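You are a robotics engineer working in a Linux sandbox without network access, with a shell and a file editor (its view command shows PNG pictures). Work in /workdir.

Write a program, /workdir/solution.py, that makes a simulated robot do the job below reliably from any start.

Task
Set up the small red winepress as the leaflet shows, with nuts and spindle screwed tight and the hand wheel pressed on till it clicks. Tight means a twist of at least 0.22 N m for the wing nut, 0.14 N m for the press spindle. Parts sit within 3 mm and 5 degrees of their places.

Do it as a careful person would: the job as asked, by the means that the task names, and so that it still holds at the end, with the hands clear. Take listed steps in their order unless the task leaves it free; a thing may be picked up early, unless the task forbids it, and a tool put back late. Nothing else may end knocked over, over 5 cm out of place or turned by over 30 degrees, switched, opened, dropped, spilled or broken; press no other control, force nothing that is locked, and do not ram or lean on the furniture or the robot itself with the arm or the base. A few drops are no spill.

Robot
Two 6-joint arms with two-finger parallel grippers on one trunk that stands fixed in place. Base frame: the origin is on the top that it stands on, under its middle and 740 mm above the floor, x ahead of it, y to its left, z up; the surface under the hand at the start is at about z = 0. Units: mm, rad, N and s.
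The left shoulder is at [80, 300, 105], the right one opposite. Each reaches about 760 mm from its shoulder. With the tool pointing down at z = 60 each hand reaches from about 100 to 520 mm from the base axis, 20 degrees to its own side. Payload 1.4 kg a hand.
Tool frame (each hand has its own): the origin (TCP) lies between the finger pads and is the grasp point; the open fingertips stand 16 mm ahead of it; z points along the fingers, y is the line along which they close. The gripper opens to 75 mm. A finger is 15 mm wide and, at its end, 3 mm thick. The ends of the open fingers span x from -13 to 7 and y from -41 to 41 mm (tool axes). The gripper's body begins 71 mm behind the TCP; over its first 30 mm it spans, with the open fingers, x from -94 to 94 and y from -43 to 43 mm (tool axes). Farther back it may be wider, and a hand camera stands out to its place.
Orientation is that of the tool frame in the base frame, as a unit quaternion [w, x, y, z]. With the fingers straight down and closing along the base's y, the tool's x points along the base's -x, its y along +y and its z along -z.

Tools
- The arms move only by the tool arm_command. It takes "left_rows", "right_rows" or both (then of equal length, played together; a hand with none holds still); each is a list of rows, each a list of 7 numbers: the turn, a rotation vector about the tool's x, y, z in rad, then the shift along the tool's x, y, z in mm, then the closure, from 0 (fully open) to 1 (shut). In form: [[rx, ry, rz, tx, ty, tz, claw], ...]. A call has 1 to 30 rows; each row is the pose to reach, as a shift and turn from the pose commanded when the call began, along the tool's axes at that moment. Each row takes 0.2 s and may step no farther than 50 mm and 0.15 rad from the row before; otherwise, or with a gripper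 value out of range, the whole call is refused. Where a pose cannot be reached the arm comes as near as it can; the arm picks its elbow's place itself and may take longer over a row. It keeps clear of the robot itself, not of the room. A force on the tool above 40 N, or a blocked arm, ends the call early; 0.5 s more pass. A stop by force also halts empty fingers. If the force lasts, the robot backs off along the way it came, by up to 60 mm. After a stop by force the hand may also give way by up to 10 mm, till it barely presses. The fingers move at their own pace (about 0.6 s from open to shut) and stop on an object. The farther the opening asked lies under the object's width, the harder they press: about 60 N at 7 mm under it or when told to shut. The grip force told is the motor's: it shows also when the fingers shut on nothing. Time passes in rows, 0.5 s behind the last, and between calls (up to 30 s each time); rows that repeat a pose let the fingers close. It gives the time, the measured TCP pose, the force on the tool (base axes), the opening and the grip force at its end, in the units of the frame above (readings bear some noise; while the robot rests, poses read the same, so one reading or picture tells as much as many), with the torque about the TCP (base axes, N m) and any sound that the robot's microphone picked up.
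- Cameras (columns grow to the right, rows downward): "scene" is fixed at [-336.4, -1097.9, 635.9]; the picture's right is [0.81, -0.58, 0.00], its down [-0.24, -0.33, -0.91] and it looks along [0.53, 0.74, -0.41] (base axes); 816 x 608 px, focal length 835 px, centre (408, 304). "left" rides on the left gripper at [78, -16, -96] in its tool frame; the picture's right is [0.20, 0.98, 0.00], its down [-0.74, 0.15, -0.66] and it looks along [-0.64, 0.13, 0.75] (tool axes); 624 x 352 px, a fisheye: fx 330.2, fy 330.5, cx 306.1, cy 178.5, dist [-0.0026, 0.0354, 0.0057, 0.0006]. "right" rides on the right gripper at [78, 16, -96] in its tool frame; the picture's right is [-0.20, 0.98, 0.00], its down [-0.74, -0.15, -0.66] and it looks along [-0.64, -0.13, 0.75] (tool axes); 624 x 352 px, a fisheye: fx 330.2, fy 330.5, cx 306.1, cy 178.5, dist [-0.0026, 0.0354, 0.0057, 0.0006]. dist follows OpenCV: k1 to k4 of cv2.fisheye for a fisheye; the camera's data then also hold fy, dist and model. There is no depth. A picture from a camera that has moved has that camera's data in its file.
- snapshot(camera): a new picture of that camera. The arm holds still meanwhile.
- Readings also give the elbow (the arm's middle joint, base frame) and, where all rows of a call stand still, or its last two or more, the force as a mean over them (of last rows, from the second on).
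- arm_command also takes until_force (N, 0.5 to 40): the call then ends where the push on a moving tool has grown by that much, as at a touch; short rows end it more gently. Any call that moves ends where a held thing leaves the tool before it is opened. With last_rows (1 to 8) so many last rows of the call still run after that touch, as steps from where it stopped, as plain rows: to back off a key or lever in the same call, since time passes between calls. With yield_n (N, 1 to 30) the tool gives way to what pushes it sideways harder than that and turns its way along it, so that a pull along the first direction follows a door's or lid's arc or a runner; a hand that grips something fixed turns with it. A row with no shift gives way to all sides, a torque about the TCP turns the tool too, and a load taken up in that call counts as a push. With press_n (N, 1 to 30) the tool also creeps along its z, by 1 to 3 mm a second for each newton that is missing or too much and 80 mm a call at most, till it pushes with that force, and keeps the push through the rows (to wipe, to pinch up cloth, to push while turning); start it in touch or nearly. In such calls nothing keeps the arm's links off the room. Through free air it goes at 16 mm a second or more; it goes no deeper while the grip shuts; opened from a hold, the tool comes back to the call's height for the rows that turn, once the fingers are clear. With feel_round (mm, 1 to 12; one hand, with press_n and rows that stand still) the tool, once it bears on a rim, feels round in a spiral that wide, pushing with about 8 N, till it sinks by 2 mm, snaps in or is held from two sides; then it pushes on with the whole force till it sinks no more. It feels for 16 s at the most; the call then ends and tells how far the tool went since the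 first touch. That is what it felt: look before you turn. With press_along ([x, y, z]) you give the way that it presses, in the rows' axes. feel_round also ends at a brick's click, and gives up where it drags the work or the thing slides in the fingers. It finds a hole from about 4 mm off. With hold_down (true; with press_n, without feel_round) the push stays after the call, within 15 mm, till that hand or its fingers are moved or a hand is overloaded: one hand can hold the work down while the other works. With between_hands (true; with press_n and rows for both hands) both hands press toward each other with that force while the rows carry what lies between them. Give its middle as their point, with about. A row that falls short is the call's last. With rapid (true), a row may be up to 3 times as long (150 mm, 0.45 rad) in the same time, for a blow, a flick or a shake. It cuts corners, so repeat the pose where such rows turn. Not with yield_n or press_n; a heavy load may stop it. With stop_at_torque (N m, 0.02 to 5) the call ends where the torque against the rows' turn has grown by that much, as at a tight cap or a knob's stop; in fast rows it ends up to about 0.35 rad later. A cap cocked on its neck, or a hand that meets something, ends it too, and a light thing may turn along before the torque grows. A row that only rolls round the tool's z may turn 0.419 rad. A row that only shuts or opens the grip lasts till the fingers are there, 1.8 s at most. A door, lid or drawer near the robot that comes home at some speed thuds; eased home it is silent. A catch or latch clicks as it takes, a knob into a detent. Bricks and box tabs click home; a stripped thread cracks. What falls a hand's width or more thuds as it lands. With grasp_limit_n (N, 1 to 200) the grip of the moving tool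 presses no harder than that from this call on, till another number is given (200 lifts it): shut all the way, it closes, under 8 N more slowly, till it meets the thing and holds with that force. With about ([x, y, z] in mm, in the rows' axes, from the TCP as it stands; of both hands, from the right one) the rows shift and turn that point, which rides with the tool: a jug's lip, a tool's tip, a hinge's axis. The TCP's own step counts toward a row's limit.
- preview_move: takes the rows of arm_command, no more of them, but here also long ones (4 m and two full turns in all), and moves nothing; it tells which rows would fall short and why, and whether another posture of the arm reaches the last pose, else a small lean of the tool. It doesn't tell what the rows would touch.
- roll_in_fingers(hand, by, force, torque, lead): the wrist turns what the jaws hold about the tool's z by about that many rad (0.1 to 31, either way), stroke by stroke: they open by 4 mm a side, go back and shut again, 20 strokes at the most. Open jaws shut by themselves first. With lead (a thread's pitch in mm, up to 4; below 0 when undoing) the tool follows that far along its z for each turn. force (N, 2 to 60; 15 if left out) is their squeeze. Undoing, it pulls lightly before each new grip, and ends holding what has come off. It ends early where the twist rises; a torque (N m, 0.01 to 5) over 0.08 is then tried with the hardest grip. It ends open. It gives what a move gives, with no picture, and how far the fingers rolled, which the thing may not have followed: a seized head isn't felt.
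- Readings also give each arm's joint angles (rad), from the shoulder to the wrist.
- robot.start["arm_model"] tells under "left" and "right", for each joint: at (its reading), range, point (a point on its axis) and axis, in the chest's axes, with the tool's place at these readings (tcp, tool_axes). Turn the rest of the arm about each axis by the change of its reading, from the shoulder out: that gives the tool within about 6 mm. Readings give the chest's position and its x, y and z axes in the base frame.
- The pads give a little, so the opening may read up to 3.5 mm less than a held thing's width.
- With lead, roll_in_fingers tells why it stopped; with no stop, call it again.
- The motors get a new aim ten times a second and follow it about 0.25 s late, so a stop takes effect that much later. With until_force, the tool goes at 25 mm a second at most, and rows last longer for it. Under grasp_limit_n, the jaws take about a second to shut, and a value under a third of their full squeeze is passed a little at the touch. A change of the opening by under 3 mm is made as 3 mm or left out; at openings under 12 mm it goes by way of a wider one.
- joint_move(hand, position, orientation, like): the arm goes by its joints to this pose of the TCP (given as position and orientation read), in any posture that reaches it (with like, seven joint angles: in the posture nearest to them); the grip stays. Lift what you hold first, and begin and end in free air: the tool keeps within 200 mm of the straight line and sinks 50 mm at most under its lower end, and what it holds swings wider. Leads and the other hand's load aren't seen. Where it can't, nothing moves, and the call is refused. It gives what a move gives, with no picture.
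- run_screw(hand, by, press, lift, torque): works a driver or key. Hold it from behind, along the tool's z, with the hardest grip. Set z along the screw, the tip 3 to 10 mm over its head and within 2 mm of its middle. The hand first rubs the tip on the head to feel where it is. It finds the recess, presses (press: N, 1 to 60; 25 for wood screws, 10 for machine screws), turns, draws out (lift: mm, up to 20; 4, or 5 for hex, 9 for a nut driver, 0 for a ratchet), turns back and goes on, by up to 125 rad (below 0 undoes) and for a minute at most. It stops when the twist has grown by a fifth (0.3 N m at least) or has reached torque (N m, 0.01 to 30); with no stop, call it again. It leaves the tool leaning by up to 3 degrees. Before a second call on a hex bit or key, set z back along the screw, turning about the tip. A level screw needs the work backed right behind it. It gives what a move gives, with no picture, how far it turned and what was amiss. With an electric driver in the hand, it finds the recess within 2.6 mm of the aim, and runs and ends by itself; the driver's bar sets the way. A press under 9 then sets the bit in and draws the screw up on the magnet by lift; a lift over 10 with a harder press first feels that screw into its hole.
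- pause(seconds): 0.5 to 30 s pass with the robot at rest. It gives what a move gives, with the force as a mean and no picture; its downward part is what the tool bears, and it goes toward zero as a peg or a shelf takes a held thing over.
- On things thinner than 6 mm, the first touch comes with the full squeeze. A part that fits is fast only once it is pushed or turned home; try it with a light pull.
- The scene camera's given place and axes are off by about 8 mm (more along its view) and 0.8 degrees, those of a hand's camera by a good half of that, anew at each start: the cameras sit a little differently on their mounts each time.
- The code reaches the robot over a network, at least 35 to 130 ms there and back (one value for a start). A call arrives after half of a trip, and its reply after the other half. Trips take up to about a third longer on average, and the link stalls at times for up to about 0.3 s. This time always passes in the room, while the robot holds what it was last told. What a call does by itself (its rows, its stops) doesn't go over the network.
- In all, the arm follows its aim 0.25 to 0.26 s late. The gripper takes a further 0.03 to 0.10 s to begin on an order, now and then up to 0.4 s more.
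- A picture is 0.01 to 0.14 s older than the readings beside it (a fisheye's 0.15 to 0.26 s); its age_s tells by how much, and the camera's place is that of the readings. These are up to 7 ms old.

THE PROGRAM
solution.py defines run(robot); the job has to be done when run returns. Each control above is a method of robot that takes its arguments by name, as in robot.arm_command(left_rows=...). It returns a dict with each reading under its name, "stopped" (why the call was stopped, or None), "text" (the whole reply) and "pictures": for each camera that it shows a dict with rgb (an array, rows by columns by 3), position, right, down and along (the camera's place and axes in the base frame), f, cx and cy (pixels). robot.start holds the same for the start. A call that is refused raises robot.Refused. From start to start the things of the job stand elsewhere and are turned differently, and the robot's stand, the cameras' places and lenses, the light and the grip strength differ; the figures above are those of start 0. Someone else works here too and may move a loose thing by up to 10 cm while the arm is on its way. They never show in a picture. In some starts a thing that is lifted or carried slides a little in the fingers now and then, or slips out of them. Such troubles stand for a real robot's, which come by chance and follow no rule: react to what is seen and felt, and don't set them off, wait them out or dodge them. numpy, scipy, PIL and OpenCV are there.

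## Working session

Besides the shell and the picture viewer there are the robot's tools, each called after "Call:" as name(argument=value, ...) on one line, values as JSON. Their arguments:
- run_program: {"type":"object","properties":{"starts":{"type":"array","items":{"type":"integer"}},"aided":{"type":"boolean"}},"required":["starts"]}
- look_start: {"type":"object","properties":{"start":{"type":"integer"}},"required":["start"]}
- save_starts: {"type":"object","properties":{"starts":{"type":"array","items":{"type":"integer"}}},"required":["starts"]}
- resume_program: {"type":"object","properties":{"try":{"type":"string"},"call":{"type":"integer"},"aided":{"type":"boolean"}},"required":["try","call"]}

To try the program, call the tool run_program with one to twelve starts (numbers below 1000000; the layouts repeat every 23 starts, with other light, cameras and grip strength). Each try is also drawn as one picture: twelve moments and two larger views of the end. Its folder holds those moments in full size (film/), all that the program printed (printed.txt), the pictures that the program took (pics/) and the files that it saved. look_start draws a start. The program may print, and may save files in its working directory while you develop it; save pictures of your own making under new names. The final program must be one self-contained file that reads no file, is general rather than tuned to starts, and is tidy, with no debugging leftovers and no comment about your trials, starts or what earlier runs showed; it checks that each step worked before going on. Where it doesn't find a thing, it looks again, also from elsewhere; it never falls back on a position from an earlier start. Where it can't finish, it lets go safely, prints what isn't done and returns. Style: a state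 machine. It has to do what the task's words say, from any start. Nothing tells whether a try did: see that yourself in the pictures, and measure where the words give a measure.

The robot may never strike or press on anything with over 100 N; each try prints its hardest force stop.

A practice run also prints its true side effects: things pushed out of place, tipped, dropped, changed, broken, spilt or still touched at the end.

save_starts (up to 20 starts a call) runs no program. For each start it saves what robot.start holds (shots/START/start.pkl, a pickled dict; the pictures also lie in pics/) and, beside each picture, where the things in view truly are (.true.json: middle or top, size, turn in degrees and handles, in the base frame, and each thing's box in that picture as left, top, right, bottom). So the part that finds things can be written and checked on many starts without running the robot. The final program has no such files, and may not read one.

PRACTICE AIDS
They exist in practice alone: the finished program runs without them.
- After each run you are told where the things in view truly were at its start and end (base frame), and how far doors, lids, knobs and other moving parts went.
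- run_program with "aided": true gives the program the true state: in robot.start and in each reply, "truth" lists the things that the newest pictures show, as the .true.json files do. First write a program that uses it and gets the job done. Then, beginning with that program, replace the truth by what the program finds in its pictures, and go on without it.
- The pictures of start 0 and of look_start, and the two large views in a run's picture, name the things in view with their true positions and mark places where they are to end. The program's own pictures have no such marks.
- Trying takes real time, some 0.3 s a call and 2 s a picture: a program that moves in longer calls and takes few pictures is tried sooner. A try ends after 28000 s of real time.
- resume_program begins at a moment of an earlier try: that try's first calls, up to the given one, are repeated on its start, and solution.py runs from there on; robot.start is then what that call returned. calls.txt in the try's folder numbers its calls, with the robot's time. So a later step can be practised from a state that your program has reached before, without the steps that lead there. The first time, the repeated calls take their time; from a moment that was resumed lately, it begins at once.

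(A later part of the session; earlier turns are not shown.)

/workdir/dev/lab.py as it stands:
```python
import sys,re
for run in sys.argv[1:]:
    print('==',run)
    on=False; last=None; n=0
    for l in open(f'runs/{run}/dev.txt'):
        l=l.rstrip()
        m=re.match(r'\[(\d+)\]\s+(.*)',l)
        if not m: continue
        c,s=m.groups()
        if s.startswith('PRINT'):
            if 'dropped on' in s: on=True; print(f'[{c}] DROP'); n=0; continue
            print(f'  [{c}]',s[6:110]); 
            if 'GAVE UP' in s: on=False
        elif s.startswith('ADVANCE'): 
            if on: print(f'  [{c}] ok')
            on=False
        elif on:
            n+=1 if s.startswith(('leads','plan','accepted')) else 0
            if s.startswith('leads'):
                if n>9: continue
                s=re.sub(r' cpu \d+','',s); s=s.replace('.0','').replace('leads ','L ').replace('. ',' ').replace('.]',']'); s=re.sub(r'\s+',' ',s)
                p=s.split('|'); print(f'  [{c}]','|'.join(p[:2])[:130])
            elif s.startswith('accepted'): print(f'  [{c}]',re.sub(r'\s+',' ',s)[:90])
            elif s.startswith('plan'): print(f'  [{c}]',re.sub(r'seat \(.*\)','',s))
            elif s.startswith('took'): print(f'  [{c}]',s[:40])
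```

```bash
cd /workdir; for f in runs/0{1,2}*/dev.txt; do awk -v f=$f '/ plan /{k=$3} /PRINT.*(left the tool|slipped out)/{printf "%s%s %s; ", f, $1, k}' $f; done | sed 's/runs.//g; s/.dev.txt//g'; echo; python3 dev/lab.py 026_start122 026_start124 | cut -c1-150 | grep -v "pics 5"; sed -n '/^\[419\]/,/^\[431\]/p' runs/026_start119/dev.txt | cut -c1-200
```

```text
021_start10[341] hoop; 021_start10[341] hoop; 021_start10[1361] spindle; 021_start10[1361] spindle; 021_start15[1169] wheel; 021_start15[1169] wheel; 021_start8[366] stave; 021_start8[366] stave; 022_start10[922] wheel; 022_start10[922] wheel; 022_start10[945] wheel; 022_start10[945] wheel; 022_start10[947] wheel; 022_start14[807] nut; 022_start14[807] nut; 022_start19[101] parcel; 022_start19[101] parcel; 022_start19[103] parcel; 022_start20[390] yoke; 022_start20[390] yoke; 022_start22[897] nut; 022_start22[897] nut; 022_start5[205] stave; 022_start5[205] stave; 024_start102[267] ; 026_start115[140] nut; 026_start115[389] nut; 026_start115[389] nut; 026_start115[676] spindle; 026_start115[676] spindle; 026_start117[561] spindle; 026_start117[660] wheel; 026_start121[588] wheel; 026_start121[588] wheel; 
== 026_start122
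[57] DROP
  [70] L beaker pics 4 true [([296, -218, 27], 180)] | free q0.67 [ 304 -217 28] t179
  [78] accepted beaker [ 303.58 -216.88 27.46] z axis [ 0. 0.01 -1. ]
  [78] plan beaker right cost 1.8 w 53 pitch -135 spot True  pinch z 28 to tilt 88
  [93] took True right open 52.5 w 53 pitch -13
  [113] L beaker pics 4 true [([216, -464, 25], 88)] | flat q10 [ 226 -465 26] t88
  [121] accepted beaker [ 225.67 -465.39 26.31] z axis [-0.6 -0.8 0.03]
  [121] plan beaker right cost 2.5 w 53 pitch 50 spot False  pinch z 28 to tilt False
  [135] took True right open 51.3 w 53 pitch 50 
[136] DROP
  [150] L beaker pics 4 true [([252, -400, 20], 0)] | flat q15 [ 262 -401 20] t0 
  [158] accepted beaker [ 261.63 -400.69 20. ] z axis [0. 0. 1.]
  [158] plan beaker right cost 1.0 w 53 pitch 15 spot False  pinch z 28 to tilt False
  [170] took True right open 50.9 w 53 pitch 15 
  [181] ok
[193] DROP
  [205] L ring pics 4 true [([481, 147, 11], 0)] | flat q16 [486 151 11] t0
  [214] accepted ring [486.17 151.53 11. ] z axis [0. 0. 1.]
  [214] plan ring left cost 2.2 w 18.6 pitch 20 spot False  pinch z 15 to tilt False
  [224] took True left open 18.4 w 18.6 pitch 20
  [237] ok
[249] DROP
  [254] L parcel pics 0 true [([191, -364, 18], 0)] |
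  [311] L parcel pics 18 true [([191, -364, 18], 0)] | flat q0.86 [ 200 -366 18] t0 
  [312] accepted parcel [ 200.75 -365.7 18. ] z axis [0. 0. 1.]
  [312] plan parcel right cost 2.6 w 58 pitch 10 spot False  pinch z 23 to tilt False
  [318] L parcel pics 0 true [([172, -430, 18], 0), ([191, -364, 18], 0)] |
  [375] L parcel pics 18 true [([172, -430, 18], 0)] | flat q0.92 [ 181 -432 18] t0 
  [382] accepted parcel [ 210.74 -459.4 26.59] z axis [-1. -0.01 0.08]
  [382] plan parcel right cost 4.1 w 58 pitch 65 spot False  pinch z 23 to tilt False
  [404] accepted parcel [ 181.54 -430.98 18. ] z axis [0. 0. 1.]
  [404] plan parcel right cost 2.4 w 58 pitch 10 spot False  pinch z 23 to tilt False
  [414] took True right open 57.6 w 58 pitch 10 
[415] DROP
  [428] L parcel pics 4 true [([293, -409, 18], 0)] | free q0.83 [ 303 -409 17] t0 
  [435] accepted parcel [ 302.39 -409.26 16.45] z axis [ 0. -0. 1.]
  [435] plan parcel right cost 2.3 w 58 pitch 20 spot False  pinch z 23 to tilt False
  [445] took True right open 57.3 w 58 pitch 20 
  [474] ok
[486] DROP
  [500] L stave pics 4 true [([214, 118, 13], 90)] | flat q0.87 [218 119 13] t90
  [508] accepted stave [217.88 118.91 13. ] z axis [0.96 0.29 0. ]
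  [508] plan stave left cost 2.6 w 12 pitch 70 spot False  pinch z 78 to tilt False
  [523] took True left open 11.1 w 12 pitch 70 g
[524] DROP
  [539] L stave pics 4 true [([246, 74, 6], 90)] | flat q0.88 [251 75 6] t90
  [549] accepted stave [250.76 75.41 6. ] z axis [0.96 0.26 0. ]
  [549] plan stave right cost 4.7 w 26 pitch -65 spot False  pinch z 78 to tilt False
  [564] took True right open 24.8 w 26 pitch -65
  [602] ok
[684] DROP
  [696] L stave pics 4 true [([292, 16, 6], 90)] | flat q0.75 [298 17 6] t90 
  [704] accepted stave [297.51 17.21 6. ] z axis [ 1. -0.06 0. ]
  [704] plan stave left cost 0.7 w 26 pitch 5 spot True  pinch z 78 to tilt 0
  [717] took True left open 25.2 w 26 pitch 5 gr
  [725] plan stave right cost 1.5 w 12 pitch 20 spot False  pinch z 78 to tilt False
  [737] took True right open 11.1 w 12 pitch 20 
[738] DROP
  [752] L stave pics 4 true [([228, 122, 6], 90)] | flat q0.83 [232 124 6] t90 
  [762] accepted stave [232.31 123.34 6. ] z axis [0.69 0.72 0. ]
  [762] plan stave left cost 2.1 w 26 pitch 60 spot True  pinch z 45 to tilt 0
  [776] took True left open 25.1 w 26 pitch 60 g
  [786] plan stave right cost 1.5 w 12 pitch 20 spot False  pinch z 78 to tilt False
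  [798] took True right open 11.1 w 12 pitch 20 
  [821] ok
[833] DROP
  [846] L stave pics 4 true [([260, 129, 13], 90)] | flat q0.87 [266 131 13] t90 
  [854] accepted stave [265.51 131.1 13. ] z axis [ 0.92 -0.39 0. ]
  [854] plan stave left cost 2.0 w 12 pitch -50 spot True  pinch z 45 to tilt 0
  [867] took True left open 11.1 w 12 pitch -50 
  [875] plan stave right cost 1.3 w 26 pitch 25 spot False  pinch z 78 to tilt False
  [888] took True right open 25.1 w 26 pitch 25 
  [901] ok
[913] DROP
  [926] L stave pics 4 true [([322, 123, 6], 90)] | flat q0.82 [329 124 6] t90
  [934] accepted stave [327.91 125.11 6. ] z axis [ 0.61 -0.79 0. ]
  [934] plan stave right cost 6.7 w 26 pitch -45 spot True  pinch z 78 to tilt 0
  [950] took True right open 25.0 w 26 pitch -45
  [960] plan stave left cost 2.2 w 12 pitch 35 spot False  pinch z 78 to tilt False
  [974] took True left open 11.1 w 12 pitch 35 g
  [988] ok
  [991] left []
  [991] calls 991 t 2628 real 3088 cpu 545
== 026_start124
[57] DROP
  [70] L beaker pics 4 true [([360, -338, 25], 88)] | free q0.92 [ 361 -334 25] t88 
  [77] accepted beaker [ 360.75 -333.85 25.19] z axis [-0.42 -0.91 0.03]
  [77] plan beaker right cost 2.9 w 53 pitch -45 spot False  pinch z 28 to tilt False
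  [92] took True right open 52.7 w 53 pitch -45
[93] DROP
  [107] L beaker pics 4 true [([371, -323, 20], 0)] | flat q13 [ 371 -318 20] t0 
  [116] accepted beaker [ 370.99 -318.08 20. ] z axis [0. 0. 1.]
  [116] plan beaker right cost 1.5 w 53 pitch 15 spot False  pinch z 28 to tilt False
  [129] took True right open 53.1 w 53 pitch 15 
  [141] ok
[154] DROP
  [167] L ring pics 4 true [([444, 73, 20], 8)] | free q0.88 [436 81 20] t8
  [175] accepted ring [436.15 81.03 19.97] z axis [0.14 0.04 0.99]
  [175] plan ring left cost 2.3 w 18.6 pitch 25 spot False  pinch z 15 to tilt False
  [187] took True left open 18.3 w 18.6 pitch 25
  [200] ok
[212] DROP
  [224] L parcel pics 4 true [([317, -389, 52], 0)] | free q0.89 [ 318 -385 51] t0 
  [233] accepted parcel [ 318.27 -385.34 51.15] z axis [0. 0. 1.]
  [233] plan parcel right cost 2.4 w 58 pitch 20 spot False  pinch z 23 to tilt False
  [245] took True right open 57.1 w 58 pitch 20 
[246] DROP
  [258] L parcel pics 4 true [([369, -263, 18], 0)] | flat q0.63 [ 368 -259 18] t180 
  [267] accepted parcel [ 367.82 -258.39 16.29] z axis [0.02 0.01 1. ]
  [267] plan parcel right cost 2.6 w 58 pitch 20 spot False  pinch z 23 to tilt False
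  [279] took True right open 57.1 w 58 pitch 20 
  [292] ok
[306] DROP
  [318] L stave pics 4 true [([309, 329, 13], 90)] | flat q0.75 [296 335 13] t90 
  [328] accepted stave [296.12 334.65 13. ] z axis [ 0.43 -0.9 0. ]
  [328] plan stave left cost 1.2 w 12 pitch 25 spot False  pinch z 78 to tilt False
  [339] took True left open 11.1 w 12 pitch 25 g
[340] DROP
  [352] L stave pics 4 true [([288, 135, 6], 90)] | flat q0.73 [279 139 6] t90 
  [360] accepted stave [278.92 139.65 6. ] z axis [0.91 0.42 0. ]
  [360] plan stave left cost 2.7 w 26 pitch 65 spot True  pinch z 78 to tilt 0
  [370] took True left open 25.0 w 26 pitch 65 g
  [379] plan stave left cost 1.2 w 12 pitch 25 spot False  pinch z 78 to tilt False
  [391] took True left open 10.9 w 12 pitch 25 g
  [405] ok
[421] DROP
  [434] L stave pics 4 true [([347, 40, 19], 98)] | free q0.67 [340 46 19] t99
  [443] accepted stave [339.48 46.02 19.19] z axis [-0.57 0.81 0.15]
  [443] plan stave left cost 2.3 w 26 pitch 145 spot True  pinch z 78 to tilt 180
  [455] took True left open 25.0 w 26 pitch 145 
  [472] L stave pics 4 true [([138, 70, 45], 180)] | flat q0.82 [130 71 45] t0
  [481] accepted stave [129.47 71.24 45. ] z axis [0. 0. 1.]
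  [481] plan stave right cost 1.7 w 12 pitch 35 spot False  pinch z 78 to tilt False
  [496] took True right open 10.9 w 12 pitch 35 
[497] DROP
  [509] L stave pics 4 true [([248, 27, 6], 90)] | flat q0.82 [240 32 6] t90 
  [519] accepted stave [240.52 31.23 6. ] z axis [ 0.96 -0.27 0. ]
  [519] plan stave right cost 2.7 w 26 pitch 70 spot True  pinch z 78 to tilt 0
  [535] took True right open 25.0 w 26 pitch 70 
  [544] plan stave right cost 1.8 w 12 pitch 35 spot False  pinch z 78 to tilt False
  [556] took True right open 10.9 w 12 pitch 35 
  [570] ok
[582] DROP
  [594] L stave pics 4 true [([429, 198, 6], 90)] | flat q0.77 [419 206 6] t90 
  [604] accepted stave [420.18 206.24 6. ] z axis [-0.8 -0.6 0. ]
  [604] plan stave left cost 5.1 w 26 pitch 60 spot False  pinch z 78 to tilt False
  [618] took True left open 25.0 w 26 pitch 60 g
  [633] ok
[649] DROP
  [662] L stave pics 4 true [([182, 38, 13], 90)] | flat q0.90 [174 40 13] t90 
  [671] accepted stave [173.96 39.71 13. ] z axis [0.7 0.72 0. ]
  [671] plan stave left cost 0.7 w 12 pitch 70 spot True  pinch z 78 to tilt 0
  [683] took True left open 10.9 w 12 pitch 70 g
  [691] plan stave right cost 1.6 w 12 pitch 30 spot False  pinch z 78 to tilt False
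  [706] took True right open 10.9 w 12 pitch 30 
  [720] ok
  [723] left []
  [723] calls 723 t 1983 real 2453 cpu 397
[419]  leads stave pics 5 cpu 7 true [([340.0, 20.0, 6.0], 90)] | flat q0.82 [339.  11.   6.] t90 | flat q0.32 [369.   3.   6.] t90 | flat q0.32 [298.  21.   6.] t90
[419]  accepted stave [338.98  10.65   6.  ] z axis [ 0.97 -0.25  0.  ]
[419] CHOOSE stave t 1053 real 1413 cpu 235
[419]  plan stave right cost 1.3 w 26 pitch 35 spot False seat (33.5 33.5 0.0 | 0.0 0.0 45.0) pinch z 78 to tilt False
[419] FETCH stave t 1053 real 1425 cpu 239
[424]  examine stave sup 0.98 moved (0.1 0.1 0.0 | -0.1 -0.1 -0.1) tool (0.4 -1.2 -0.9 | 0.2 0.1 0.2)
[426]  examine stave sup 0.94 moved (1.1 -0.4 0.0 | -0.4 1.9 0.5) tool (0.0 -0.0 0.1 | -0.0 0.0 -0.0)
[428] PRINT FETCH: the right arm is held back
[428] RECOVER stave t 1089 real 1452 cpu 241
[430] CHOOSE stave t 1092 real 1454 cpu 241
[430]  plan stave left cost 1.4 w 12 pitch 25 spot False seat (33.5 33.5 0.0 | 0.0 0.0 45.0) pinch z 78 to tilt False
[430] FETCH stave t 1092 real 1460 cpu 244
[434]  examine stave sup 1.00 moved (-0.2 0.0 0.0 | -0.1 -0.1 0.0) tool (-1.1 0.9 -1.3 | -0.2 -0.2 -0.0)
[436]  examine stave sup 0.99 moved (0.1 -0.3 0.0 | -0.1 -0.0 -0.2) tool (0.3 -0.0 0.0 | 0.0 0.2 0.0)
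[441]  examine stave sup 1.05 moved (0.4 -0.9 0.9 | -0.7 -0.3 0.1) tool (0.1 -0.3 0.2 | -0.0 0.1 0.1)
[441]   took True left open 11.1 w 12 pitch 25 grip 56.8
[441] INSERT stave t 1116 real 1482 cpu 248
[442]    reply {'heard': 'thud'}
[442] PRINT INSERT: dropped on purpose
[442] RECOVER stave t 1121 real 1487 cpu 248
[444]   let go
[445] SEARCH stave t 1127 real 1491 cpu 248
[456]  leads stave pics 4 cpu 4 true [([492.0, 219.0, 6.0], 90)] | flat q0.96 [495. 208.   6.] t90
[456] VERIFY stave t 1152 real 1520 cpu 255
[465]  leads stave pics 5 cpu 5 true [([492.0, 219.0, 6.0], 90)] | flat q0.86 [495. 208.   6.] t90 | flat q0.40 [523. 196.   6.] t90
[465]  accepted stave [495.08 208.     6.  ] z axis [ 0.92 -0.39  0.  ]
[465] CHOOSE stave t 1174 real 1550 cpu 262
[465]  plan stave left cost 1.7 w 26 pitch -80 spot True seat (33.5 33.5 0.0 | 0.0 0.0 45.0) pinch z 45 to tilt 90
[465] FETCH stave t 1174 real 1561 cpu 268
[468]  examine stave sup 0.72 moved (0.0 0.1 0.3 | 0.3 0.0 -0.0) tool (-0.4 0.4 -0.1 | 0.1 -0.1 -0.1)
[470]  examine stave sup 0.86 moved (0.0 0.1 -0.0 | 0.0 0.0 0.0) tool (0.5 0.7 -0.1 | -0.0 0.1 -0.1)
[475]  examine stave sup 0.77 moved (1.8 -0.1 0.9 | 0.0 -0.6 -0.0) tool (-0.4 -0.1 0.6 | 0.0 -0.0 0.0)
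[475]   took True left open 24.8 w 26 pitch -80 grip 56.5
[475] SET_DOWN stave t 1202 real 1585 cpu 271
[477]  examine stave sup 0.78 moved (-0.8 0.2 -1.6 | 0.2 0.6 -0.0) tool (0.7 1.6 0.2 | -0.2 0.1 -0.1)
[479]   guided (-1.0 -1.9 0.6 | -0.3 0.3 0.2) want (0.0 0.0 -1.0 | 0.0 0.0 0.0) F [ 0.7  0.3 -1.6] open 24.8
[481]   let go
[482] SEARCH stave t 1219 real 1603 cpu 272
[494]  leads stave pics 4 cpu 4 true [([128.0, 110.0, 6.0], 90)] | flat q0.73 [128. 105.   6.] t90
[494] VERIFY stave t 1246 real 1630 cpu 279
[502]  leads stave pics 5 cpu 6 true [([128.0, 110.0, 6.0], 90)] | flat q0.77 [130. 104.   6.] t90
[502]  accepted stave [129.88 104.21   6.  ] z axis [-0.98  0.18  0.  ]
[502] CHOOSE stave t 1268 real 1668 cpu 287
[502]  plan stave right cost 4.4 w 26 pitch 65 spot False seat (33.5 33.5 0.0 | 0.0 0.0 45.0) pinch z 78 to tilt False
[502] FETCH stave t 1268 real 1671 cpu 289
[507]  examine stave sup 1.01 moved (0.0 -0.1 0.6 | 0.0 -0.0 0.0) tool (-1.1 0.1 -0.8 | -0.1 -0.3 -0.1)
[509]  examine stave sup 1.00 moved (0.0 0.0 0.1 | 0.0 -0.0 0.0) tool (-0.1 -0.3 0.1 | 0.1 0.0 0.0)
[514]  examine stave sup 1.01 moved (-0.1 1.0 -0.5 | 0.7 -0.1 -0.2) tool (1.7 0.7 1.0 | -0.0 0.2 -0.3)
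[514]   took True right open 25.0 w 26 pitch 65 grip 56.9
[514] INSERT stave t 1305 real 1706 cpu 295
[516]  examine stave sup 0.89 moved (-0.4 0.2 0.0 | 0.2 0.2 -0.0) tool (1.2 -0.8 0.2 | 0.1 0.1 -0.1)
[518]  examine stave sup 0.92 moved (0.4 -0.4 0.2 | -0.3 0.1 0.2) tool (-0.6 0.3 -0.1 | -0.1 -0.1 -0.1)
[519]   lined (-0.0 0.1 24.8 | 0.2 -0.1 0.1) want (0.0 0.0 25.5 | 0.0 0.0 0.0) F [-0.3 -0.6 -0.6]
[520]   guided (-1.0 0.3 12.1 | 0.3 0.5 -0.1) want (0.0 0.0 16.0 | 0.0 0.0 0.0) F [1.  1.4 0.1] open 24.8
[521]   guided (-0.9 0.6 0.8 | 0.1 0.2 -0.0) want (-1.0 0.3 3.0 | 0.0 0.0 0.0) F [ 0.5  1.1 -0.5] open 24.8
[521]   try_seat True [0. 0.]
[523]   let go
[523] CHECK stave t 1336 real 1754 cpu 299
[525]  examine stave sup 0.94 moved (0.3 -0.8 -2.4 | -0.3 -1.0 -0.4) tool (-0.1 -0.1 0.1 | 0.0 -0.0 -0.0)
[525]   sits (-0.0 -0.0 0.0 | 0.0 0.0 -0.0) ([336.0, -77.0, 101.0], 45.0, 0)
[525] ADVANCE stave t 1338 real 1758 cpu 299
[525] CHOOSE stave t 1338 real 1758 cpu 299
[525]  plan stave left cost 2.4 w 12 pitch 35 spot False seat (47.4 0.0 0.0 | 0.0 0.0 0.0) pinch z 78 to tilt False
[525] FETCH stave t 1338 real 1766 cpu 303
[529]  examine stave sup 0.97 moved (-0.2 -0.0 -0.0 | -0.1 -0.0 -0.2) tool (-0.5 0.3 -0.7 | -0.0 0.1 0.1)
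[531]  examine stave sup 1.02 moved (-0.0 0.0 -0.0 | -0.1 0.0 -0.1) tool (0.6 -0.8 0.2 | 0.2 0.2 0.1)
[536]  examine stave sup 1.11 moved (0.3 -0.6 0.3 | -0.7 -0.3 -0.1) tool (-0.8 0.0 -0.1 | 0.0 -0.1 0.0)
[536]   took True left open 11.1 w 12 pitch 35 grip 56.6
[536] INSERT stave t 1362 real 1795 cpu 308
[537] PRINT INSERT: dropped on purpose
[537] RECOVER stave t 1367 real 1802 cpu 309
[539]   let go
[540] SEARCH stave t 1372 real 1805 cpu 309
[550]  leads stave pics 4 cpu 5 true [] | free q0.79 [289. 245.  41.] t90 | free q0.36 [137. 415.  26.] t84 | free q0.26 [473. 423.  46.] t20
[550] VERIFY stave t 1391 real 1836 cpu 315
< truncated lines 236-248 >
...ave t 1464 real 1935 cpu 334
[575]   let go
[576] SEARCH stave t 1469 real 1938 cpu 335
[585]  leads stave pics 4 cpu 5 true [([181.0, 140.0, 6.0], 90)] | free q0.84 [184. 133.   7.] t90 | free q0.30 [261. 179.  77.] t88
[585] VERIFY stave t 1495 real 1965 cpu 342
[593]  leads stave pics 5 cpu 5 true [([181.0, 140.0, 6.0], 90)] | flat q0.70 [183. 133.   6.] t90 | flat q0.33 [152. 141.   6.] t90
[593]  accepted stave [182.82 133.14   6.  ] z axis [ 0.97 -0.26  0.  ]
[593] CHOOSE stave t 1518 real 1991 cpu 349
[593]  plan stave right cost 9.0 w 26 pitch -55 spot True seat (47.4 0.0 0.0 | 0.0 0.0 0.0) pinch z 78 to tilt 0
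[593] FETCH stave t 1518 real 1999 cpu 355
[598]  examine stave sup 0.70 moved (-0.0 0.9 -1.9 | 0.2 0.0 -0.0) tool (-2.4 0.7 1.6 | -0.3 -0.2 -0.5)
[600]  examine stave sup 0.77 moved (-0.0 -0.0 -0.2 | 0.1 0.0 0.0) tool (0.3 0.2 0.5 | -0.0 -0.0 0.0)
[605]  examine stave sup 0.90 moved (-0.5 0.2 -0.4 | 0.0 0.4 0.0) tool (0.5 -0.8 0.1 | 0.1 0.1 -0.1)
[605]   took True right open 24.7 w 26 pitch -55 grip 57.1
[605] SET_DOWN stave t 1556 real 2035 cpu 360
[608]  examine stave sup 1.12 moved (-0.1 0.1 -0.0 | 0.1 0.1 -0.0) tool (-1.4 0.2 0.2 | -0.1 -0.3 -0.1)
[610]   guided (0.2 -0.2 -0.6 | 0.1 0.0 -0.0) want (0.0 0.0 -1.0 | 0.0 0.0 0.0) F [-0.2 -0.6  0.6] open 24.7
[612]   let go
[614]  examine stave sup 0.96 moved (1.1 0.8 -0.0 | -0.0 0.0 -0.0) tool (-0.1 0.3 -0.1 | -0.2 -0.1 -0.0)
[614] CHOOSE stave t 1583 real 2067 cpu 363
[614]  plan stave right cost 1.8 w 12 pitch 30 spot False seat (47.4 0.0 0.0 | 0.0 0.0 0.0) pinch z 78 to tilt False
[614] FETCH stave t 1583 real 2069 cpu 365
[617]  examine stave sup 0.75 moved (-1.0 -0.4 -0.0 | 0.0 -0.0 -0.5) tool (-0.0 -0.3 -0.8 | -0.0 -0.0 -0.2)
[619]  examine stave sup 0.84 moved (0.2 -0.4 -0.0 | 0.0 -0.0 0.1) tool (0.3 0.1 -0.1 | -0.1 0.1 -0.0)
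[624]  examine stave sup 1.06 moved (-0.1 -0.7 -0.1 | -0.6 0.0 0.0) tool (0.4 0.4 -0.2 | -0.1 0.1 -0.1)
[624]   took True right open 11.1 w 12 pitch 30 grip 57.2
[624] INSERT stave t 1602 real 2089 cpu 368
[626]  examine stave sup 0.90 moved (0.1 0.4 0.1 | 0.1 -0.0 -0.0) tool (0.8 -0.3 0.5 | -0.0 0.1 0.1)
[628]  examine stave sup 0.85 moved (0.1 1.2 1.9 | 0.7 -0.0 -0.1) tool (-0.1 0.1 0.2 | -0.1 -0.0 -0.0)
[631]   lined (-0.5 -0.4 24.6 | -0.0 0.2 -0.1) want (0.0 0.0 25.5 | 0.0 0.0 0.0) F [-0.2 -0.5  0.5]
[632]   guided (0.6 -2.6 11.9 | -0.7 0.2 -0.2) want (0.0 0.0 16.0 | 0.0 0.0 0.0) F [-0.2  0.7  0.4] open 11.1
[633]   guided (0.7 -2.1 1.0 | 0.1 0.2 -0.1) want (0.6 -2.6 3.0 | 0.0 0.0 0.0) F [0.2 0.4 0.2] open 11.1
[633]   try_seat True [0. 0.]
[635]   let go
[635] CHECK stave t 1640 real 2144 cpu 372
[637]  examine stave sup 0.88 moved (0.9 -1.7 -1.8 | -0.5 0.1 0.2) tool (-0.8 0.7 -0.1 | -0.1 -0.1 -0.1)
[637]   sits (0.0 0.0 0.0 | 0.0 0.0 0.0) ([350.0, -111.0, 101.0], 0.0, 180)
[637] ADVANCE stave t 1643 real 2150 cpu 373
[637] CHOOSE stave t 1643 real 2150 cpu 373
[637]  plan stave left cost 2.4 w 12 pitch 40 spot False seat (0.0 47.4 0.0 | 0.0 0.0 90.0) pinch z 78 to tilt False
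[637] FETCH stave t 1643 real 2156 cpu 376
[641]  examine stave sup 0.56 moved (-5.8 -10.0 0.0 | -11.1 2.8 12.6) tool (1.0 -1.3 3.1 | 0.1 -0.1 -0.7)
[643]  examine stave sup 0.60 moved (7.4 -1.7 0.3 | -1.3 -4.4 4.0) tool (-0.2 0.4 -0.2 | -0.2 -0.0 -0.1)
[650]  examine stave sup 0.85 moved (-0.3 -0.5 1.7 | 0.2 -0.2 -0.1) tool (-0.7 0.2 -0.6 | 0.0 -0.0 0.0)
[650]   took True left open 10.9 w 12 pitch 40 grip 57.5
[650] INSERT stave t 1680 real 2195 cpu 381
[651]    reply {'heard': 'thud, thud'}
[651] PRINT INSERT: dropped on purpose
[651] RECOVER stave t 1685 real 2200 cpu 382
[653]   let go
[654] SEARCH stave t 1690 real 2203 cpu 382
[664]  leads stave pics 4 cpu 5 true [([233.0, 277.0, 51.0], 6), ([381.0, 297.0, 13.0], 90)] | flat q0.69 [385. 287.  13.] t90 | free q0.48 [237. 268.  64.] t5 | free q0.40 [345. 177.  66.] t6
[664] VERIFY stave t 1717 real 2235 cpu 389
[673]  leads stave pics 5 cpu 6 true [([233.0, 277.0, 51.0], 6), ([381.0, 297.0, 13.0], 90)] | flat q0.81 [385. 287.  13.] t90
[673]  accepted stave [385.07 287.41  13.  ] z axis [0.61 0.79 0.  ]
[673] CHOOSE stave t 1741 real 2259 cpu 396
[673]  plan stave left cost 1.1 w 12 pitch -95 spot True seat (0.0 47.4 0.0 | 0.0 0.0 90.0) pinch z 78 to tilt 90
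[673] FETCH stave t 1741 real 2269 cpu 402
[676]  examine stave sup 0.69 moved (0.3 -0.0 0.9 | 0.0 -0.3 -0.0) tool (-0.5 -0.3 -0.3 | 0.0 -0.1 0.4)
[678]  examine stave sup 0.72 moved (0.1 -0.0 -0.0 | 0.0 -0.1 -0.0) tool (0.2 0.4 0.1 | -0.1 0.0 0.0)
[684]  examine stave sup 0.70 moved (0.3 -0.8 0.2 | -0.6 -0.5 -0.2) tool (-0.7 -0.2 -0.1 | 0.1 -0.1 0.1)
[684]   took True left open 11.1 w 12 pitch -95 grip 56.5
[684] SET_DOWN stave t 1774 real 2301 cpu 407
[687]  examine stave sup 0.72 moved (-0.1 -0.0 -0.2 | -0.2 0.1 -0.1) tool (1.5 -1.1 1.0 | 0.4 0.2 -0.4)
[689]   guided (-1.3 0.7 0.3 | -0.3 0.1 0.2) want (0.0 0.0 -1.0 | 0.0 0.0 0.0) F [ 0.2 -0.8 -0.3] open 11.1
[691]   let go
[692] SEARCH stave t 1797 real 2329 cpu 409
[703]  leads stave pics 4 cpu 5 true [([233.0, 277.0, 51.0], 6), ([136.0, 89.0, 13.0], 90)] | flat q0.83 [137.  82.  13.] t90 | free q0.52 [380. 172.  54.] t106 | flat q0.39 [164. 109.  13.] t90
[703] VERIFY stave t 1829 real 2367 cpu 418
[712]  leads stave pics 5 cpu 6 true [([233.0, 277.0, 51.0], 6), ([136.0, 89.0, 13.0], 90)] | flat q0.84 [137.  82.  13.] t90 | flat q0.36 [165. 110.  13.] t90 | flat q0.36 [107.  53.  13.] t90
[712]  accepted stave [136.56  81.9   13.  ] z axis [0.71 0.7  0.  ]
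[712] CHOOSE stave t 1856 real 2397 cpu 427
[712]  plan stave left cost 2.6 w 12 pitch 70 spot False seat (0.0 47.4 0.0 | 0.0 0.0 90.0) pinch z 78 to tilt False
[712] FETCH stave t 1856 real 2398 cpu 428
[715]  examine stave sup 0.86 moved (0.4 -0.0 0.1 | -0.0 -0.1 0.0) tool (-0.2 0.7 0.3 | -0.1 -0.1 0.1)
[717]  examine stave sup 0.94 moved (-0.1 0.0 -0.0 | 0.0 0.0 -0.0) tool (-0.7 0.1 -0.1 | -0.0 -0.1 -0.2)
[724]  examine stave sup 1.01 moved (-0.2 0.3 -0.3 | -0.0 0.2 0.1) tool (0.2 -0.2 0.0 | 0.0 0.1 0.1)
[724]   took True left open 11.1 w 12 pitch 70 grip 57.2
[724] INSERT stave t 1888 real 2422 cpu 430
[726]  examine stave sup 1.17 moved (0.0 -0.2 -1.1 | -0.1 -0.1 -0.2) tool (0.4 -1.5 -1.4 | 0.3 -0.0 -0.1)
[728]  examine stave sup 1.11 moved (0.0 -0.0 0.0 | 0.0 0.0 0.0) tool (-0.1 0.0 -0.1 | -0.0 -0.1 -0.1)
[732]   lined (-2.3 1.1 23.3 | 0.0 0.5 -0.1) want (0.0 0.0 25.5 | 0.0 0.0 0.0) F [ 0.2 -0.1 -0.4]
[733]   guided (-1.6 1.5 10.6 | 0.9 0.2 -0.1) want (0.0 0.0 16.0 | 0.0 0.0 0.0) F [ 0.5 -0.6 -0.3] open 11.1
[734]   guided (-1.4 1.4 -0.8 | 0.4 -0.1 0.0) want (-1.6 1.5 3.0 | 0.0 0.0 0.0) F [ 0.2  1.1 -0.4] open 11.1
[734]   try_seat True [0. 0.]
[736]   let go
[736] CHECK stave t 1930 real 2485 cpu 434
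[738]  examine stave sup 0.92 moved (2.1 -2.2 -0.4 | -1.5 -0.6 0.4) tool (-0.2 0.8 1.8 | -0.3 -0.1 -0.1)
[738]   sits (-0.0 0.0 0.0 | -0.0 0.0 -0.0) ([302.0, -63.0, 101.0], 91.0, 180)
[738] ADVANCE stave t 1933 real 2488 cpu 435
[738] CHOOSE stave t 1933 real 2488 cpu 435
[738]  plan stave right cost 2.6 w 12 pitch 55 spot False seat (-33.5 33.5 0.0 | 0.0 0.0 135.0) pinch z 78 to tilt False
[738] FETCH stave t 1933 real 2490 cpu 437
[742]  examine stave sup 0.11 moved (0.0 0.0 0.0 | -0.0 -0.0 0.0) tool (1.1 -0.3 -1.9 | -0.1 0.2 -0.1)
[743] SEARCH stave t 1951 real 2503 cpu 439
[753]  leads rack pics 4 cpu 1 true [] | flat q0.55 [288. 228.  48.] t0
[753] VERIFY stave t 1977 real 2525 cpu 441
[760]  leads rack pics 5 cpu 1 true [] | flat q0.26 [273. 260.  48.] t0
[760] VERIFY stave t 1994 real 2539 cpu 444
[760] SWEEP stave t 1994 real 2539 cpu 444
[817]  leads rack pics 18 cpu 4 true [] | flat q0.71 [289. 228.  48.] t0 | flat q0.36 [306. 191.  48.] t0
[817] VERIFY stave t 2109 real 2631 cpu 455
[825]  leads rack pics 5 cpu 1 true [] | 
[825] VERIFY stave t 2133 real 2650 cpu 457
[835]  leads rack pics 5 cpu 1 true [] | 
[835] VERIFY stave t 2156 real 2669 cpu 460
[835] NOT_FOUND stave t 2156 real 2669 cpu 460
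[835] CHOOSE stave t 2156 real 2669 cpu 460
[835] DRAG stave t 2156 real 2670 cpu 461
[835] PRINT The stave seems to be out of reach.
[835] SEARCH stave t 2156 real 2671 cpu 462
[845]  leads stave pics 4 cpu 5 true [([233.0, 277.0, 51.0], 6), ([250.0, 243.0, 51.0], 0), ([340.0, 20.0, 6.0], 90), ([341.0, 187.0, 51.0], 6)] | flat q0.75 [339.  11.   6.] t90 | free q0.69 [291. 23
[845] VERIFY stave t 2180 real 2696 cpu 469
[853]  leads stave pics 5 cpu 7 true [([233.0, 277.0, 51.0], 6), ([250.0, 243.0, 51.0], 0), ([340.0, 20.0, 6.0], 90), ([341.0, 187.0, 51.0], 6)] | flat q0.83 [339.  11.   6.] t90 | flat q0.36 [298.  2
[853]  accepted stave [338.94  10.52   6.  ] z axis [ 0.97 -0.25  0.  ]
[853] CHOOSE stave t 2202 real 2721 cpu 478
[853] DRAG stave t 2202 real 2723 cpu 479
[858]  examine stave sup 1.07 moved (0.0 0.0 0.1 | 0.0 0.0 0.0) tool (-0.7 0.4 1.3 | -0.2 0.0 -0.1)
[863] SEARCH stave t 2241 real 2753 cpu 483
[875]  leads stave pics 4 cpu 5 true [([233.0, 277.0, 51.0], 6), ([250.0, 243.0, 51.0], 0), ([435.0, -6.0, 6.0], 90), ([341.0, 187.0, 51.0], 6)] | flat q0.81 [434. -17.   6.] t90 | free q0.58 [340. 18
[875] VERIFY stave t 2268 real 2780 cpu 491
[884]  leads stave pics 5 cpu 6 true [([233.0, 277.0, 51.0], 6), ([250.0, 243.0, 51.0], 0), ([435.0, -6.0, 6.0], 90), ([341.0, 187.0, 51.0], 6)] | flat q0.81 [434. -17.   6.] t90 | flat q0.39 [405.  -
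[884]  accepted stave [434.   -16.76   6.  ] z axis [ 0.95 -0.33  0.  ]
[884] CHOOSE stave t 2293 real 2805 cpu 499
[884]  plan stave left cost 2.9 w 26 pitch -60 spot True seat (-33.5 33.5 0.0 | 0.0 0.0 135.0) pinch z 78 to tilt 0
[884] FETCH stave t 2293 real 2808 cpu 502
[888]  examine stave sup 0.71 moved (0.0 0.1 -0.0 | 0.1 -0.0 0.0) tool (-0.1 0.6 -0.0 | -0.2 -0.0 -0.3)
[890]  examine stave sup 0.63 moved (0.0 -0.0 0.2 | -0.1 -0.0 -0.0) tool (0.3 -2.1 -0.2 | 0.2 -0.1 0.2)
[897]  examine stave sup 0.92 moved (0.7 0.4 -0.7 | 0.4 0.4 0.0) tool (0.5 0.4 0.5 | -0.1 0.1 -0.1)
[897]   took True left open 24.7 w 26 pitch -60 grip 57.1
[897] SET_DOWN stave t 2334 real 2838 cpu 506
[900]  examine stave sup 1.07 moved (-0.1 0.1 -0.1 | 0.1 0.0 0.0) tool (-0.9 -0.8 0.7 | 0.2 -0.2 -0.0)
[902]   guided (10.8 2.2 24.4 | 1.2 -5.5 0.1) want (0.0 0.0 -1.0 | 0.0 0.0 0.0) F [-1.4 -0.4  6.4] open 24.7
[904]    reply {'heard': 'thud'}
[904]   let go
[906]  examine stave sup 0.09 moved (-0.0 -0.0 0.0 | 0.0 0.0 0.0) tool (-0.7 0.3 -0.3 | -0.1 -0.1 0.3)
[908]  examine stave sup 0.48 moved (-6.0 -11.2 0.1 | -0.1 -0.1 -24.7) tool (-0.4 -3.5 0.7 | 0.6 -0.1 0.1)
[910]  examine stave sup 0.35 moved (-0.5 -0.8 0.0 | -0.0 -0.1 0.5) tool (0.4 0.2 0.4 | -0.1 -0.0 -0.5)
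[911] SEARCH stave t 2371 real 2877 cpu 511
[921]  leads stave pics 4 cpu 5 true [([228.0, 283.0, 51.0], 6), ([246.0, 249.0, 51.0], 0), ([224.0, 173.0, 22.0], 70), ([337.0, 197.0, 51.0], 0)] | free q0.79 [227. 166.  22.] t110 | free q0.66 [339.
[921] VERIFY stave t 2393 real 2898 cpu 517
[928]  leads stave pics 5 cpu 6 true [([228.0, 283.0, 51.0], 6), ([246.0, 249.0, 51.0], 0), ([224.0, 173.0, 22.0], 70), ([337.0, 197.0, 51.0], 0)] | free q0.72 [226. 166.  22.] t71 | free q0.31 [249. 
[928]  accepted stave [225.98 166.12  21.93] z axis [0.94 0.11 0.33]
[928] CHOOSE stave t 2413 real 2921 cpu 525
[928]  plan stave left cost 3.9 w 26 pitch 70 spot False seat (-33.5 33.5 0.0 | 0.0 0.0 135.0) pinch z 78 to tilt False
[928] FETCH stave t 2413 real 2921 cpu 525
[931]  examine stave sup 1.03 moved (0.8 -0.1 -0.0 | 0.2 -0.1 0.3) tool (-0.2 0.5 -0.6 | -0.0 -0.0 -0.2)
[933]  examine stave sup 1.03 moved (0.3 0.0 -0.0 | -0.0 -0.1 0.1) tool (0.4 -0.5 0.2 | -0.0 0.0 0.2)
[938]  examine stave sup 1.18 moved (0.4 0.3 -0.8 | 0.2 -0.1 -0.1) tool (-0.7 -0.4 -0.1 | 0.1 -0.1 -0.0)
[938]   took True left open 24.8 w 26 pitch 70 grip 56.7
[938] INSERT stave t 2436 real 2943 cpu 528
[939] PRINT INSERT: dropped on purpose
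[939] RECOVER stave t 2440 real 2947 cpu 528
[941]   let go
[942] SEARCH stave t 2445 real 2949 cpu 528
[952]  leads stave pics 4 cpu 5 true [([229.0, 285.0, 51.0], 6), ([247.0, 251.0, 51.0], 0), ([226.0, 119.0, 6.0], 90), ([339.0, 197.0, 51.0], 6)] | flat q0.93 [227. 112.   6.] t90 | free q0.90 [341. 1
[952] VERIFY stave t 2463 real 2968 cpu 535
[960]  leads stave pics 5 cpu 6 true [([229.0, 285.0, 51.0], 6), ([247.0, 251.0, 51.0], 0), ([226.0, 119.0, 6.0], 90), ([339.0, 197.0, 51.0], 6)] | flat q0.94 [227. 112.   6.] t90 | flat q0.44 [188. 1
[960]  accepted stave [227.14 111.97   6.  ] z axis [ 0.94 -0.33  0.  ]
[960] CHOOSE stave t 2486 real 2990 cpu 542
[960]  plan stave right cost 7.3 w 26 pitch -60 spot True seat (-33.5 33.5 0.0 | 0.0 0.0 135.0) pinch z 78 to tilt 0
[960] FETCH stave t 2486 real 2993 cpu 546
[965]  examine stave sup 0.73 moved (-0.0 0.2 -1.3 | 0.1 0.0 0.0) tool (1.8 0.9 -0.7 | -0.0 0.0 0.5)
[967]  examine stave sup 0.72 moved (0.0 -0.0 0.0 | 0.0 0.0 0.0) tool (0.1 -0.1 0.5 | -0.1 -0.0 -0.1)
[972]  examine stave sup 0.99 moved (-0.5 -0.8 0.5 | -0.5 0.2 -0.0) tool (-0.8 -1.1 0.3 | 0.1 -0.1 -0.2)
[972]   took True right open 24.8 w 26 pitch -60 grip 56.8
[972] SET_DOWN stave t 2520 real 3018 cpu 549
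[975]  examine stave sup 1.03 moved (0.2 0.5 0.8 | 0.2 0.1 0.1) tool (-0.8 0.4 -0.1 | -0.2 -0.1 0.0)
[977]   guided (0.2 -1.1 -1.4 | 0.0 0.2 0.1) want (0.0 0.0 -1.0 | 0.0 0.0 0.0) F [-0.5 -0.5  0.3] open 24.8
[979]   let go
[981]  examine stave sup 1.12 moved (0.5 0.4 -0.0 | -0.0 0.0 0.2) tool (-0.1 0.3 -0.1 | -0.1 -0.1 -0.2)
[981] CHOOSE stave t 2547 real 3046 cpu 552
[981]  plan stave right cost 1.6 w 12 pitch 30 spot False seat (-33.5 33.5 0.0 | 0.0 0.0 135.0) pinch z 78 to tilt False
[981] FETCH stave t 2547 real 3047 cpu 553
[984]  examine stave sup 0.94 moved (-0.8 -0.4 -0.0 | 0.0 -0.0 -0.2) tool (-0.1 0.4 -0.9 | -0.2 -0.0 -0.1)
[986]  examine stave sup 1.05 moved (0.0 -0.1 -0.0 | 0.0 -0.0 -0.0) tool (-0.3 -0.2 -0.1 | 0.0 -0.0 0.1)
[992]  examine stave sup 1.06 moved (-0.7 -1.1 0.4 | -0.7 0.4 -0.1) tool (0.2 0.3 -0.1 | -0.1 0.0 -0.0)
[992]   took True right open 11.1 w 12 pitch 30 grip 57.7
[992] INSERT stave t 2568 real 3064 cpu 555
[994]  examine stave sup 0.96 moved (0.3 0.3 -0.4 | 0.4 -0.2 0.1) tool (0.1 0.4 0.1 | -0.1 0.0 0.0)
[996]  examine stave sup 0.98 moved (-0.0 -0.2 -0.1 | -0.0 0.0 -0.0) tool (0.8 0.4 0.7 | -0.1 0.2 -0.1)
[998]   lined (-0.3 -0.5 25.5 | -0.2 -0.1 0.1) want (0.0 0.0 25.5 | 0.0 0.0 0.0) F [-0.6 -0.2 -0.7]
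[999]   guided (0.8 1.0 13.0 | 0.5 0.1 0.1) want (0.0 0.0 16.0 | 0.0 0.0 0.0) F [-0.2 -1.7 -0.4] open 11.1
[1000]   guided (1.2 1.4 0.9 | 0.3 0.1 -0.2) want (0.8 1.0 3.0 | 0.0 0.0 0.0) F [-0.3  1.1 -0.1] open 11.1
[1000]   try_seat True [0. 0.]
[1002]   let go
[1002] CHECK stave t 2602 real 3112 cpu 560
[1004]  examine stave sup 1.10 moved (-1.0 -1.2 -1.6 | -1.1 -0.3 0.5) tool (-0.5 -0.9 -0.2 | 0.2 -0.1 0.1)
[1004]   sits (0.0 0.0 0.0 | -0.0 0.0 -0.0) ([269.0, -77.0, 101.0], -44.0, 0)
[1004] ADVANCE stave t 2604 real 3116 cpu 561
[1004] CHOOSE stave t 2604 real 3116 cpu 561
[1004] FINISH None t 2604 real 3116 cpu 561
[1006] PRINT left []
[1006] PRINT calls 1006 t 2610 real 3119 cpu 561
```

```bash
cd /workdir; sed -n '/^\[140\]/,/^\[275\]/p' runs/026_start115/dev.txt | grep -v "^\[[0-9]*\] \(CHOOSE\|VERIFY\|SEARCH\|FETCH\)" | sed 's/seat (.*)//; s/  */ /g' | cut -c1-150
```

```text
[140] PRINT STOPPED 140 arm_command stopped in row 6 (right hand): the held thing left the tool; the commanded pose is now the measured one
[140] reply {'stopped in row 6 (right hand)': 'the held thing left the tool; the commanded pose is now the measured one'}
[140] PRINT INSERT: dropped on purpose
[140] RECOVER nut t 378 real 574 cpu 79
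[142] let go
[153] leads nut pics 4 cpu 5 true [([487.0, -321.0, 11.0], 0)] | flat q0.78 [ 483. -320. 11.] t0
[162] leads nut pics 5 cpu 2 true [([487.0, -321.0, 11.0], 0)] | flat q0.75 [ 483. -321. 11.] t0
[162] accepted nut [ 482.7 -320.46 10.9 ] z axis [0. 0. 1.]
[162] plan nut right cost 8.0 w 37.6 pitch 20 spot False pinch z 15 to tilt False
[165] examine nut sup 1.12 moved (-0.0 0.3 0.0 | -0.0 -0.0 -0.1) tool (-0.7 -0.7 -1.2 | 0.2 -0.1 0.1)
[167] examine nut sup 1.06 moved (0.0 -0.0 0.0 | -0.0 -0.0 -0.1) tool (-0.1 1.1 0.9 | -0.1 0.1 -0.1)
[172] examine nut sup 1.12 moved (-0.1 0.2 -0.5 | -0.3 0.1 0.1) tool (-0.4 0.4 0.4 | -0.0 -0.0 -0.1)
[172] took True right open 36.8 w 37.6 pitch 20 grip 59.6
[172] INSERT nut t 462 real 697 cpu 102
[173] PRINT INSERT: dropped on purpose
[173] RECOVER nut t 466 real 700 cpu 102
[175] let go
[185] leads nut pics 4 cpu 5 true [([457.0, -269.0, 11.0], 0)] | flat q0.88 [ 452. -268. 11.] t0
[193] leads nut pics 5 cpu 5 true [([457.0, -269.0, 11.0], 0)] | flat q0.89 [ 453. -269. 11.] t0
[193] accepted nut [ 452.57 -268.57 10.9 ] z axis [0. 0. 1.]
[193] plan nut right cost 1.5 w 37.6 pitch 25 spot False pinch z 15 to tilt False
[196] examine nut sup 0.87 moved (-0.1 0.6 -0.0 | -0.0 -0.0 0.2) tool (-0.1 -0.9 -0.3 | 0.2 -0.1 0.1)
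[198] examine nut sup 0.00 moved (-0.0 0.0 -0.0 | 0.0 0.0 0.0) tool (-0.4 1.0 0.0 | -0.0 0.0 -0.2)
[209] leads nut pics 4 cpu 6 true [([457.0, -269.0, 11.0], 0)] | flat q0.84 [ 453. -268. 11.] t0
[217] leads nut pics 5 cpu 4 true [([457.0, -269.0, 11.0], 0)] | flat q0.89 [ 453. -269. 11.] t0
[217] accepted nut [ 452.6 -268.51 10.9 ] z axis [0. 0. 1.]
[217] plan nut right cost 1.8 w 37.6 pitch 35 spot False pinch z 15 to tilt False
[220] examine nut sup 0.00 moved (0.0 0.0 0.0 | 0.0 0.0 -0.0) tool (0.5 -1.3 -0.5 | 0.3 0.0 0.0)
[231] leads nut pics 4 cpu 5 true [([457.0, -269.0, 11.0], 0)] | flat q0.82 [ 452. -268. 11.] t0
[239] leads nut pics 5 cpu 5 true [([457.0, -269.0, 11.0], 0)] | flat q0.89 [ 453. -268. 11.] t0
[239] accepted nut [ 452.55 -268.5 10.9 ] z axis [0. 0. 1.]
[239] plan nut right cost 2.7 w 37.6 pitch 45 spot False pinch z 15 to tilt False
[242] examine nut sup 0.00 moved (0.0 0.0 0.0 | 0.0 0.0 -0.0) tool (0.4 -1.6 -0.2 | 0.4 0.2 -0.0)
[253] leads nut pics 4 cpu 5 true [([457.0, -269.0, 11.0], 0)] | flat q0.91 [ 452. -269. 11.] t0
[261] leads nut pics 5 cpu 5 true [([457.0, -269.0, 11.0], 0)] | flat q0.93 [ 453. -269. 11.] t0
[261] accepted nut [ 452.59 -268.51 10.9 ] z axis [0. 0. 1.]
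[261] plan nut right cost 3.6 w 37.6 pitch 15 spot False pinch z 15 to tilt False
[264] examine nut sup 1.05 moved (-0.2 0.2 0.0 | -0.0 0.0 -0.1) tool (0.1 -0.5 -0.0 | 0.0 0.0 0.2)
[266] examine nut sup 1.11 moved (0.0 0.0 0.0 | -0.0 0.0 -0.0) tool (-0.3 0.1 -0.3 | 0.0 -0.1 -0.1)
[271] examine nut sup 0.99 moved (-0.0 -0.0 0.0 | -0.2 0.0 -0.1) tool (-0.2 0.2 0.5 | 0.1 -0.0 -0.0)
[271] took True right open 36.8 w 37.6 pitch 15 grip 60.0
[271] INSERT nut t 721 real 1027 cpu 174
[273] examine nut sup 1.08 moved (0.0 0.1 0.0 | 0.1 0.1 -0.1) tool (-0.3 0.5 0.3 | -0.0 -0.0 -0.1)
[275] examine nut sup 1.04 moved (0.0 0.1 0.0 | -0.0 -0.1 0.0) tool (-0.1 -0.0 0.1 | 0.0 -0.0 -0.0)
```

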